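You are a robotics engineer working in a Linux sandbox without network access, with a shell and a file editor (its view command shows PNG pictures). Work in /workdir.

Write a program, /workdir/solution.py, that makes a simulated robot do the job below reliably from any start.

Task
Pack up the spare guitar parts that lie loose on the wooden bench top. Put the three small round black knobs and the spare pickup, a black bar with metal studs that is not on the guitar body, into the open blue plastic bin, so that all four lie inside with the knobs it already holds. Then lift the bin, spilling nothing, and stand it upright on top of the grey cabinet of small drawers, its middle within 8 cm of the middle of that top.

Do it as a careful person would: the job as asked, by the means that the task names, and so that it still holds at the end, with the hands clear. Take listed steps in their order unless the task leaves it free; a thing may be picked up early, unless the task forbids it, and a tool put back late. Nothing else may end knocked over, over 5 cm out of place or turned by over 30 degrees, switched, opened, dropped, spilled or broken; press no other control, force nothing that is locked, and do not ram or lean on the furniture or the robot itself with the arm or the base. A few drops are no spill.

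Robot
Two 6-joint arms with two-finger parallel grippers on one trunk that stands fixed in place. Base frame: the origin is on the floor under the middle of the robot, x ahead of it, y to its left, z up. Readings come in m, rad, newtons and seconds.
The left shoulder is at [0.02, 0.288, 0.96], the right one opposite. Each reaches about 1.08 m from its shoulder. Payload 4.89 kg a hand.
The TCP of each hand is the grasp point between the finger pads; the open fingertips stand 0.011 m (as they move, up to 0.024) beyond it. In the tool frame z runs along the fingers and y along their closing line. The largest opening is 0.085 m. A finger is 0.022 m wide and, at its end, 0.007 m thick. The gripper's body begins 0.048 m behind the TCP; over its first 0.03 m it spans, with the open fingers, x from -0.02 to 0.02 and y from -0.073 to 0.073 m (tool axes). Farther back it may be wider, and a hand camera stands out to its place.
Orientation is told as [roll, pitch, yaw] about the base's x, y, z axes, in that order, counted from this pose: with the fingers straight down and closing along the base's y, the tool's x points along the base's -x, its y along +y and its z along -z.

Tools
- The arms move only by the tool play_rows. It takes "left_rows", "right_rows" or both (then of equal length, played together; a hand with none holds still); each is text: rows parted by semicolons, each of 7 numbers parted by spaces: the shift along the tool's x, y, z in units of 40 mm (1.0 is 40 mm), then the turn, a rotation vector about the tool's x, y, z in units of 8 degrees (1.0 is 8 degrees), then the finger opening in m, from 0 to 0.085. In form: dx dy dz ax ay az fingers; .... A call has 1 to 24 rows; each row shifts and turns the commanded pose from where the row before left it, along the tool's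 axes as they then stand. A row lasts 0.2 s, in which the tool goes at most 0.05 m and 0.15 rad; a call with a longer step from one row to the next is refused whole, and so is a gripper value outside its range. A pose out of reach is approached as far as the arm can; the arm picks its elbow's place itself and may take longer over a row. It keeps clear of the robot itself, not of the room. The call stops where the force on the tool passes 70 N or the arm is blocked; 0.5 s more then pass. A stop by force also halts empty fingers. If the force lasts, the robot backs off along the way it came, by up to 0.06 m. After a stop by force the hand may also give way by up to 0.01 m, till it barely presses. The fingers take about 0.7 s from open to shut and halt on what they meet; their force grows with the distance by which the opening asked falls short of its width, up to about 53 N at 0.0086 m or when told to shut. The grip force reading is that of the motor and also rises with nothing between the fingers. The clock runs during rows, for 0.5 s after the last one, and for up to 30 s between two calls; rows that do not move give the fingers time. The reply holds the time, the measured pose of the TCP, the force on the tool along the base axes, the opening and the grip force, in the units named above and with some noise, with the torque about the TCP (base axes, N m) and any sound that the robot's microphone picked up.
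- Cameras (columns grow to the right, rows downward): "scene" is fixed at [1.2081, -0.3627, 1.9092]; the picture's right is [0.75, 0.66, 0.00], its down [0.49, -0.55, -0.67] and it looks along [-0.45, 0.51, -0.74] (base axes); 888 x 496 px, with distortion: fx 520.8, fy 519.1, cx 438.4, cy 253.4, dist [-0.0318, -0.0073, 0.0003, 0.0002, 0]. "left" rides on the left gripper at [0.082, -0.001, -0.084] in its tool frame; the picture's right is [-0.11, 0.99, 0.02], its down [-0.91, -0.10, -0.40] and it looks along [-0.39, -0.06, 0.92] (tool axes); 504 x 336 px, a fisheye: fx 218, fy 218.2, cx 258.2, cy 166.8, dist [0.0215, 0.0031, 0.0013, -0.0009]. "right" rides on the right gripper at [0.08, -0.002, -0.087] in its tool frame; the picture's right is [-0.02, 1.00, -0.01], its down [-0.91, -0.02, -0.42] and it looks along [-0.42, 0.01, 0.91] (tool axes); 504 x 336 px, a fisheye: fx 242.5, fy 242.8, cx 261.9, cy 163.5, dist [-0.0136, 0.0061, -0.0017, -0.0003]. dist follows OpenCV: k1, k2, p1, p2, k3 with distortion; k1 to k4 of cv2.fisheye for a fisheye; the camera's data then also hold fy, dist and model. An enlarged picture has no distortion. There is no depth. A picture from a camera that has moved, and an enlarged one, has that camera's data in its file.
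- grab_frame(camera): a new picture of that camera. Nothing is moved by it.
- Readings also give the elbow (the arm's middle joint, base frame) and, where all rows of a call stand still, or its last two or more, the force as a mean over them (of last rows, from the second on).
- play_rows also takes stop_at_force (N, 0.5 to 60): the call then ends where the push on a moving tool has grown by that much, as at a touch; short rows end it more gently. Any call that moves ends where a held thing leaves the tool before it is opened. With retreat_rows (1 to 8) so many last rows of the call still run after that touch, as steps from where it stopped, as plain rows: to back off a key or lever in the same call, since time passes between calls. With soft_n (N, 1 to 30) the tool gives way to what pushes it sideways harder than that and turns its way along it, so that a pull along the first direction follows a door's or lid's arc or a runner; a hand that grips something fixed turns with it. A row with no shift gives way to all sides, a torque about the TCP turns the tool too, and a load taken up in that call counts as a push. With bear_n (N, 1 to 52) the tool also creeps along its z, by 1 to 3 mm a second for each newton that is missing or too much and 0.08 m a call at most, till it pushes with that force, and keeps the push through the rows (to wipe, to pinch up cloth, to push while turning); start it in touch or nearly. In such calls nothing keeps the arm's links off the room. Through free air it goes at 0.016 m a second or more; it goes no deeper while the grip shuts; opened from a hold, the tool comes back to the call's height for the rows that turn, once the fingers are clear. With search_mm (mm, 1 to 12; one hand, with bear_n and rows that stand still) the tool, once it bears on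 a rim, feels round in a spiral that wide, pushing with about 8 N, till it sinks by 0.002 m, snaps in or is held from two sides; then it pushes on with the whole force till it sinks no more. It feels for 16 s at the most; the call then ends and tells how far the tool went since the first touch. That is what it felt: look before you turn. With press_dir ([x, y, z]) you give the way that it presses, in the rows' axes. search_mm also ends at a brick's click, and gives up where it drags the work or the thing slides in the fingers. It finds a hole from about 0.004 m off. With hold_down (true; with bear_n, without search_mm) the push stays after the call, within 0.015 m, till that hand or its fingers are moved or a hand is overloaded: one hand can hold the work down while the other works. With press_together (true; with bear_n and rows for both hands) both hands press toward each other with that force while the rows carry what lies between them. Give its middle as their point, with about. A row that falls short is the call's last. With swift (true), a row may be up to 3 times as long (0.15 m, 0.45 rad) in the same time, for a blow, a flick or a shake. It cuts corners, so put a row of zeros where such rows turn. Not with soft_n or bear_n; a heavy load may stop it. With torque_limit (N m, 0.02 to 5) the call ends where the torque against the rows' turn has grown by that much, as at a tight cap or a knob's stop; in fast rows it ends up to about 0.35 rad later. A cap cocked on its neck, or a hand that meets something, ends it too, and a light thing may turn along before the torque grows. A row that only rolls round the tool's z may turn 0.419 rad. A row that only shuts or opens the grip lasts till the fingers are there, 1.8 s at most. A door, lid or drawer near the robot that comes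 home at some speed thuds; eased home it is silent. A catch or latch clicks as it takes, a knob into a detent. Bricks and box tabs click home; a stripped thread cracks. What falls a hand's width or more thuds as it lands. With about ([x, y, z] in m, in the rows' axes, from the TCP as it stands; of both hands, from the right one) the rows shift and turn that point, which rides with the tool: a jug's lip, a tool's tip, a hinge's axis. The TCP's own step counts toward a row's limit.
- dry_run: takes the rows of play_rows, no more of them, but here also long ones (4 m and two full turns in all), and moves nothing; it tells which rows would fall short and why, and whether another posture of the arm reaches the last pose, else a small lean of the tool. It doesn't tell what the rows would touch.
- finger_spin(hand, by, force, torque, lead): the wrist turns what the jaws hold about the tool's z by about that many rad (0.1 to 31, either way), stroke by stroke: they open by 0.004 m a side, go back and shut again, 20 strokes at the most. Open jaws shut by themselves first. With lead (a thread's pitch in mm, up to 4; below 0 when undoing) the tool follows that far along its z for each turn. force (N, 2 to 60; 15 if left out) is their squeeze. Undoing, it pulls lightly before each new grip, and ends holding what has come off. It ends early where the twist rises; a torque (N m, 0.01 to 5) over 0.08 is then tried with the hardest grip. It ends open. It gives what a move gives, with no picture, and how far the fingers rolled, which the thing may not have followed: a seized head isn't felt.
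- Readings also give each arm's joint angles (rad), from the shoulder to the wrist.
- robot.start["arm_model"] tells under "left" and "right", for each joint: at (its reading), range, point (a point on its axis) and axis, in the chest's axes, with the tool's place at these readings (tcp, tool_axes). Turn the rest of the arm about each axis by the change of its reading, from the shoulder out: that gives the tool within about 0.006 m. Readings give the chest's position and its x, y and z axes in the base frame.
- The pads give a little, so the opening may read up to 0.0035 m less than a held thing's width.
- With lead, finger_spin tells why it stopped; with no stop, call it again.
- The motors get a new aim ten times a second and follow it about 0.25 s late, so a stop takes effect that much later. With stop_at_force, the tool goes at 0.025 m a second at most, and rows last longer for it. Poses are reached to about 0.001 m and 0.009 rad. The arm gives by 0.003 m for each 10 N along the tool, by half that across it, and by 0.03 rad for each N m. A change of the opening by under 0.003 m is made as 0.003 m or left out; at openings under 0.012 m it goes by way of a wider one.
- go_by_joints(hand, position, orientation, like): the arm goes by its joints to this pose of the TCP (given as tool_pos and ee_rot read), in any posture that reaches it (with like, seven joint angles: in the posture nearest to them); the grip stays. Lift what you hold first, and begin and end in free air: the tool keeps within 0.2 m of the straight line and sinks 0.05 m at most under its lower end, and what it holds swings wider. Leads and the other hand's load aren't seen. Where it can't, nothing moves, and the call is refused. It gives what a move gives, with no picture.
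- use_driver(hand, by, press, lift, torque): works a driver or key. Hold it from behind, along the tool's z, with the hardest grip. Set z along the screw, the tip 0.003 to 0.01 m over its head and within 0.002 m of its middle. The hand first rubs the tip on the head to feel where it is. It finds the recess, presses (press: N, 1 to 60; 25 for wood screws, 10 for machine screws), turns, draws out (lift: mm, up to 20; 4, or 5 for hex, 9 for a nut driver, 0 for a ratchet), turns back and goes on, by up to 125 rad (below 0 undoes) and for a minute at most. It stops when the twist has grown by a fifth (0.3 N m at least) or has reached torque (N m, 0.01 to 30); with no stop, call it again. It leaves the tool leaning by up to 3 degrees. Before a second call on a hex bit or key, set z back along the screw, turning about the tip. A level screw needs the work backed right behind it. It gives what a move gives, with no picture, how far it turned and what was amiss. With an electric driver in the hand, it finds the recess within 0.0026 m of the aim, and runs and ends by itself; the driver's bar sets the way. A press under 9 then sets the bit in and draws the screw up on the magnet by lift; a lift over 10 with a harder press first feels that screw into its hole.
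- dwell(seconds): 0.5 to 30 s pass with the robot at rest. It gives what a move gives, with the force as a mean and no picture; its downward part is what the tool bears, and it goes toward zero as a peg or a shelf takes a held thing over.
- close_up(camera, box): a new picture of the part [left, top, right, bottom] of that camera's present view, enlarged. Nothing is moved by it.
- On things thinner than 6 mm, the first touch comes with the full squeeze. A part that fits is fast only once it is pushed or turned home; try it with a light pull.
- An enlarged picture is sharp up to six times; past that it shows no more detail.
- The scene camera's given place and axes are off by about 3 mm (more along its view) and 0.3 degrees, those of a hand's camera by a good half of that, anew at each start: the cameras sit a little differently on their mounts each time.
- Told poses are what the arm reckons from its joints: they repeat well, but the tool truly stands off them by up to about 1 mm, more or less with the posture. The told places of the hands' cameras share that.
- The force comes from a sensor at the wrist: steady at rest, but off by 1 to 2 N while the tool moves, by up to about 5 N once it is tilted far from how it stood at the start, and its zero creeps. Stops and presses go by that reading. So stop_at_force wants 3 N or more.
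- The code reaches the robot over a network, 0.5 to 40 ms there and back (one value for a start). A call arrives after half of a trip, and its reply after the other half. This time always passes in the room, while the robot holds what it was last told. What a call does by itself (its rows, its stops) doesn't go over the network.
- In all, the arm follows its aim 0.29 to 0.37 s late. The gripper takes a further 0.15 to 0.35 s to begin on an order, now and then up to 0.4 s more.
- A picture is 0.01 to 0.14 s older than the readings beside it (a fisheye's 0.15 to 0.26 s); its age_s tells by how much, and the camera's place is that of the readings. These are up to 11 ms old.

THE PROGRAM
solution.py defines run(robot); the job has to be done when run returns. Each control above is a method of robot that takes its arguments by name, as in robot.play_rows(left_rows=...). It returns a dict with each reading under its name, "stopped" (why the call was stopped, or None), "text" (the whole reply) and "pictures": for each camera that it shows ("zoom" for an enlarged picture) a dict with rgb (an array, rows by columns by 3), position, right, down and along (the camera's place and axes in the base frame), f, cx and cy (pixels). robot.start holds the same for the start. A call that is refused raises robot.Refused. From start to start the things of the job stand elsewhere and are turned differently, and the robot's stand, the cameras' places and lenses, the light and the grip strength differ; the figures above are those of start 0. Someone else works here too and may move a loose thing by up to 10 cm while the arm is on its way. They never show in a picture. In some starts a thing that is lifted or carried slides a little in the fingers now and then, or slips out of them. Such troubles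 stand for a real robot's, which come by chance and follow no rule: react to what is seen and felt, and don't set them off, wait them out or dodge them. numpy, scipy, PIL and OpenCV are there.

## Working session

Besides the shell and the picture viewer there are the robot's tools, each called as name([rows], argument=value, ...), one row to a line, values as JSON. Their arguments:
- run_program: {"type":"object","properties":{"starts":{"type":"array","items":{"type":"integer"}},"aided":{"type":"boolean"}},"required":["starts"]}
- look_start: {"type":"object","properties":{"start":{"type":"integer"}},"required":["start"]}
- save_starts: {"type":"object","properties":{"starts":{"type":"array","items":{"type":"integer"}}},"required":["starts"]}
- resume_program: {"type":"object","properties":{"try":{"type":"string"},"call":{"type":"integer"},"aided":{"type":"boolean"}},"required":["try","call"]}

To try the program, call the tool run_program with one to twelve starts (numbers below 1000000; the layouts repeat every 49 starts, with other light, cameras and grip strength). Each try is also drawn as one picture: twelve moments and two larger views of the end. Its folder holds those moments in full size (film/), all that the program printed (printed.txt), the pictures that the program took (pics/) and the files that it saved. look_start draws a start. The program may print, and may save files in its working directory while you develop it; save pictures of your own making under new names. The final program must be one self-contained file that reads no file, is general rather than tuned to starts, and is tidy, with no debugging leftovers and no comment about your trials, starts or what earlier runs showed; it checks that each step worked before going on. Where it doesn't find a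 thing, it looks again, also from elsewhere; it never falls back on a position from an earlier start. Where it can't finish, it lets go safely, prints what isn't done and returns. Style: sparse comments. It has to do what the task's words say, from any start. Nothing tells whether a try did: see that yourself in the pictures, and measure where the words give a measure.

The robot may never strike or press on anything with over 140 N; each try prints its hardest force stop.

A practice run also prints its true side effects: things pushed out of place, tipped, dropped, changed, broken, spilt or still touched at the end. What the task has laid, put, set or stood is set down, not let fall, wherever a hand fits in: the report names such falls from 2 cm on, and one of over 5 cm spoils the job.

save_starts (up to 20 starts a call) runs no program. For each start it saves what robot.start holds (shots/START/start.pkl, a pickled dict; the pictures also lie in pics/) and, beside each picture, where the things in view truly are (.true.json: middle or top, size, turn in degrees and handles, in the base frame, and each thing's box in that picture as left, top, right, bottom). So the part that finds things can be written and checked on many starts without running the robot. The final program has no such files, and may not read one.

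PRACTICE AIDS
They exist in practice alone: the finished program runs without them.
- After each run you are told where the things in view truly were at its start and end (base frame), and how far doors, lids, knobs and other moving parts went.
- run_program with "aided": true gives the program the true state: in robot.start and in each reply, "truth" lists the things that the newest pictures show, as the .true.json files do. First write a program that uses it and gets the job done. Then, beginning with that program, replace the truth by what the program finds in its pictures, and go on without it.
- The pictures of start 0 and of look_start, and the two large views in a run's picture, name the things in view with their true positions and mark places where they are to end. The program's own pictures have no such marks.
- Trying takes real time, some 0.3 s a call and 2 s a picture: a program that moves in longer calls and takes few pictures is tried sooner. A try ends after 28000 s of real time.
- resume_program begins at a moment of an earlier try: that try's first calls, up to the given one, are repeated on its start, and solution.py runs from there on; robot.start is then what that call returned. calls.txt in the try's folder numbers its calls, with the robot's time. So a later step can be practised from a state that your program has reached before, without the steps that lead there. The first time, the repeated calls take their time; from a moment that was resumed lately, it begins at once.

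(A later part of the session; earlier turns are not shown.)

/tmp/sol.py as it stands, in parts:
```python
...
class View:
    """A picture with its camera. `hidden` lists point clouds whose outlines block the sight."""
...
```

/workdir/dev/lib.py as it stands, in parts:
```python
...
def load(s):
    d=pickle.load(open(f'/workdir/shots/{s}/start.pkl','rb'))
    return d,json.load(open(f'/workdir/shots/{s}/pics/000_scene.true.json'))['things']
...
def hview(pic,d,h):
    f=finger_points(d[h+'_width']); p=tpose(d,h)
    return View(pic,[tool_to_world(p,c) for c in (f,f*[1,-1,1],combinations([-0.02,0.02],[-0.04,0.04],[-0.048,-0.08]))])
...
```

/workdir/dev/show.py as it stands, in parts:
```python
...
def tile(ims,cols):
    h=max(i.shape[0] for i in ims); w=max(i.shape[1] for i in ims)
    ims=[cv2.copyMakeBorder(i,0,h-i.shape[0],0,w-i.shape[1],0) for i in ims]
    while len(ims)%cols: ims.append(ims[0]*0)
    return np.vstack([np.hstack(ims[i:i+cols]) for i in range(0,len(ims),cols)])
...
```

```bash
cd /workdir && cat dev/show.py dev/g5.py dev/g2.py dev/e3.py; cat >> dev/lib.py <<'EOF'
def rpics(run):
    P=pickle.load(open(f'/workdir/runs/{run}/pics.pkl','rb'))
    for p in P: p['rgb']=cv2.imdecode(p['rgb'],1)
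    return P
def pview(p): return View(p) if p['cam']=='scene' else hview(p,p['state'],p['cam'])
EOF
cat > dev/t3.py <<'EOF'
from lib import *
P=rpics(sys.argv[1])
ims=[]
for i,p in enumerate(P):
    if p['zoom'] or p['name']=='pan':
        im=p['rgb'].copy(); cv2.putText(im,f"{i} {p['name']} {p['cam']}",(5,20),0,0.7,(255,255,0),2); ims.append(im)
tile(ims)
EOF
cd dev && python t3.py 006_start2
```

```text
import pickle,sys,cv2,numpy as np,re
def tile(ims,cols):
    h=max(i.shape[0] for i in ims); w=max(i.shape[1] for i in ims)
    ims=[cv2.copyMakeBorder(i,0,h-i.shape[0],0,w-i.shape[1],0) for i in ims]
    while len(ims)%cols: ims.append(ims[0]*0)
    return np.vstack([np.hstack(ims[i:i+cols]) for i in range(0,len(ims),cols)])
if __name__=='__main__':
    P=pickle.load(open(sys.argv[1]+'/pics.pkl','rb'))
    ims=[]
    for p in P:
        if re.fullmatch(sys.argv[2],p['name']):
            im=p['rgb'][:,:,::-1].copy(); cv2.putText(im,p['name'],(5,20),0,0.6,(0,255,255),1); ims.append(im)
    cv2.imwrite('view/t.png',tile(ims,int(sys.argv[3])))
import sys; sys.path.insert(0,'dev')
from base import *
import itertools
cams=[]
for s in range(39):
    d=pickle.load(open(f'shots/{s}/start.pkl','rb'))
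    for h in('left','right'):
        p,R=pose_of(d,h); c=d['pictures'][h]
        cams.append([*((c['position']-p)@R),*(c['along']@R),*(c['right']@R),c['f'],c['cx'],c['cy'],*c['rgb'].shape[:2],c['model']=='fisheye',*d[h+'_ee_rot'],*d[h+'_joint angles']])
np.set_printoptions(suppress=True,linewidth=200)
print(np.min(cams,0).round(3));print(np.max(cams,0).round(3))
def tip(w): return np.sqrt(0.0571**2-(w/2-0.0055)**2)-0.0332
def chain(pts,step=0.012):
    pts=np.array(pts,float); return np.vstack([np.linspace(a,b,int(np.linalg.norm(b-a)/step)+1,endpoint=False) for a,b in zip(pts,pts[1:])]+[pts[-1:]])
def hand(w):
    t=tip(w); h=w/2; k=np.interp(w,[0,0.03,0.085],[0.0615,0.0655,0.069]); kz=np.interp(w,[0,0.085],[-0.063,-0.086])
    q=np.vstack([chain([(0.011,h,t),(0.011,h+0.007,t),(0.009,h+0.014,t-0.006),(0.013,h+0.014,t-0.036),(0.013,h+0.031,t-0.047),(0.013,k,kz+0.004),(0.013,k,kz-0.004),(0.015,0.04,-0.095)]),
       chain([(0.0195,h+0.012,t-0.04),(0.0195,0.02,-0.08)])])
    q=np.vstack([q*[a,b,1] for a in(1,-1) for b in (1,-1)])
    a=np.arange(12)*np.pi/6
    body=np.array([(0.039*np.cos(t),0.039*np.sin(t),z) for t in a for z in(-0.1,-0.115,-0.13)])
    box=np.array([(-0.056,y,z) for y in(-0.018,0.018) for z in(-0.081,-0.094,-0.107,-0.12)])
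    cam=np.vstack([chain([(0.065,y,-0.092),(0.089,y,-0.081),(0.1,y,-0.104)]) for y in(-0.015,0.015)])
    return np.vstack([q,body,box,cam])
def clear(P,s):
    up=np.maximum(P[...,2]-0.132*s,0)
    d=np.minimum(0.0755*s-abs(P[...,1]),P[...,0]+0.121*s)
    return np.where(up>0,np.hypot(np.maximum(d,0),up),d).min(-1)
O=np.array(list(itertools.product(range(-180,180,15),range(-30,31,6),range(-24,25,8))))
R=Rot.from_euler('ZYX',O*[1,-1,1],degrees=True).as_matrix()@DOWN
ok=R[:,2,2]<-np.cos(np.radians(30.1)); O=O[ok];R=R[ok]
for s in (0.87,1.0):
  H=hand(0.022*s+0.008); Q=np.einsum('oij,pj->opi',R,H-[0,0,0.018])
  for zc in (0.015,0.022):
    print('scale',s,'centre height',zc)
    for y in (0,0.02,0.04,0.055):
        row=[]
        for x in(-0.1,-0.085,-0.07,-0.055):
            c=clear(Q+[x*s,y*s,zc],s); i=c.argmax(); row.append('%5.1f %-16s'%(c[i]*1000,O[i]))
        print(y,*row)
    for x in(-0.1,-0.085,-0.07,-0.055):
        m=O[:,0]==90; best=max((clear(Q[m]+[x*s,y,zc],s).max(),y,tuple(O[m][clear(Q[m]+[x*s,y,zc],s).argmax()].tolist())) for y in(-0.018,-0.012,-0.006,0))
        print('  across',x,best)
import sys; sys.path.insert(0,'dev')
from base import *; from show import tile
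import json
P={p['name']:p for p in pickle.load(open('runs/004_start0/pics.pkl','rb'))}
def tri(obs):
    A=np.zeros((3,3));b=np.zeros(3)
    for n,u,v in obs:
        c=P[n]; d=c['along']+c['right']*(u-c['cx'])/c['f']+c['down']*(v-c['cy'])/c['f']; d/=np.linalg.norm(d)
        M=np.eye(3)-np.outer(d,d); A+=M; b+=M@c['position']
    return np.linalg.solve(A,b)
C=np.array([1.024,0.577,1.123]); R=Rz(np.radians(-46))
for n,o in dict(shelf=[('cz0',341,349),('cz1',368,343)],brk=[('cz0',312,282),('cz1',302,283),('cz2',358,383)],shelfR=[('cz0',77,362),('cz1',15,373)],
   sock=[('cz0',141,254),('cz1',94,243),('cz2',120,355)],cabFL=[('cz0',324,216),('cz1',355,221),('cz2',396,245)],cabFR=[('cz0',169,252),('cz1',189,241),('cz2',164,320)],
   cabBL=[('cz0',337,229),('cz1',348,237),('cz2',400,302)],cabBR=[('cz0',198,260),('cz1',203,255),('cz2',211,349)],footL=[('cz0',303,72),('cz2',345,141)],
   winder=[('cz0',216,88),('cz1',326,103),('cz2',280,90)]).items():
    print(n,np.round((tri(o)-C)@R,3))
# top-down maps in the cabinet frame
ims=[]
for s in [0,2,4,6,7,10,15,17,19,25,27,35]:
    d=pickle.load(open(f'shots/{s}/start.pkl','rb')); th=json.load(open(f'shots/{s}/pics/000_scene.true.json'))['things']
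    cab=[t for t in th if 'cabinet' in t['name']][0]; z=[t for t in th if 'bin' in t['name']][0]['foot_top_z'][0]
    k=cab['size'][0]/0.41
    u,n=np.meshgrid(np.arange(-0.5,0.9,0.003),np.arange(0.2,-1.0,-0.003))
    G=np.stack([u*k,n*k,0*u],-1)@Rz(np.radians(cab['yaw'])).T+cab['top']; G[...,2]=z
    c=d['pictures']['scene']; uv=project(c,G).astype(np.float32)
    ims.append(cv2.remap(c['rgb'][:,:,::-1],uv[...,0],uv[...,1],cv2.INTER_LINEAR))
cv2.imwrite('view/t.png',tile(ims,4))
A={}
for s in range(39):
    th=json.load(open(f'shots/{s}/pics/000_scene.true.json'))['things']
    cab=[t for t in th if 'cabinet' in t['name']][0]; k=cab['size'][0]/0.41
    for t in th+[dict(name='lbase',centre=[0.06,0.42,0.96]),dict(name='rbase',centre=[0.06,-0.42,0.96])]:
        if 'centre' in t: A.setdefault(t['name'],[]).append((np.array(t['centre'])-cab['top'])@Rz(np.radians(cab['yaw']))/k)
for n,v in A.items(): print(n,len(v),np.min(v,0).round(3),np.max(v,0).round(3))
def tool(az,tilt,spin=0): return Rz(np.radians(az))@Ry(-np.radians(tilt))@Rz(np.radians(spin))@DOWN
def run(robot):
    x=X(robot); rng=np.random.default_rng(0)
    x.move('right',[0.3,-0.6,1.35],DOWN)
    for mode in ('cmd','meas'):
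        p0,R0=pose_of(x.last,'left')
        E=[]
        for i in range(10):
            p=np.array([0.45,0.2,1.15])+rng.uniform(-.08,.08,3); R=tool(rng.uniform(-30,30),rng.uniform(0,25))
            if mode=='meas': p0,R0=pose_of(x.last,'left')
            x.upd(robot.play_rows(left_rows=';'.join(x.rows('left',p,R,p0=p0,R0=R0))))
            q,Q=pose_of(x.last,'left'); p0,R0=p,R
            E.append(np.r_[q-p,Rot.from_matrix(Q@R.T).as_rotvec()])
        print(mode); print((np.array(E)*1000).round(1))
    for i in range(3):
        x.grip('left',0.085); q,Q=pose_of(x.last,'left'); print((np.r_[q-p,Rot.from_matrix(Q@R.T).as_rotvec()]*1000).round(1))
    for i,t in enumerate(truth(robot.start,'control knob')+truth(robot.start,'spare pickup')):
        c=np.array(t['centre'])
        x.move('left',c+[0.06,0,0.14],DOWN); p=x.pic('left',f'k{i}'); u=project(p,c)
        x.pic('left',f'kz{i}',[u[0]-75,max(0,u[1]-75),u[0]+75,u[1]+75])
    t=truth(robot.start,'control knob')[0]; c=np.array(t['centre']); z0=t['foot_top_z'][0]; print(t)
    t=truth(robot.start,'spare pickup')[0]; c=np.array(t['centre']); R=tool((t['yaw']+90)%180-90,0); print(t)
    x.move('left',c+[0,0,0.14],R,0.06)
    x.move('left',c+[0,0,0.03],R,0.06)
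    r=x.move('left',c+[0,0,0.0],R,step=0.002,stop_at_force=3); print(r['left_tool_pos'][2]-z0, r['text'][:200])
    x.grip('left',0.06); print(x.last['left_tool_pos'][2]-z0)
    x.move('left',[c[0],c[1],z0+0.027],R); x.grip('left',0.0); print(x.last['left_tool_pos'][2]-z0)
    x.move('left',c+[0,0,0.1],R); x.pic('left','kz4',[150,100,370,320])
    r=x.move('left',c+[0,0,0.03],R)
    r=x.move('left',c+[0,0,0.0],R,step=0.005,stop_at_force=3); print(r['left_tool_pos'][2]-z0)
    x.grip('left',0.05); x.move('left',c+[0,0,0.1],R)
    x.save()Traceback (most recent call last):
  File "/workdir/dev/t3.py", line 7, in <module>
    tile(ims)
    ~~~~^^^^^
TypeError: tile() missing 1 required positional argument: 'cols'
```

```bash
cd /workdir && cat >> dev/lib.py <<'EOF'
def show(ims,cols=4,k=1.0):
    im=tile([np.clip(i,0,255).astype(np.uint8) for i in ims],cols)
    if k!=1: im=cv2.resize(im,None,fx=k,fy=k,interpolation=cv2.INTER_AREA)
    cv2.imwrite('/workdir/view/t.png',im[:,:,::-1])
EOF
sed -i 's/^tile(ims)/show(ims,4,0.9)/' dev/t3.py; cd dev && python t3.py 006_start2
```

```text
(no output)
```

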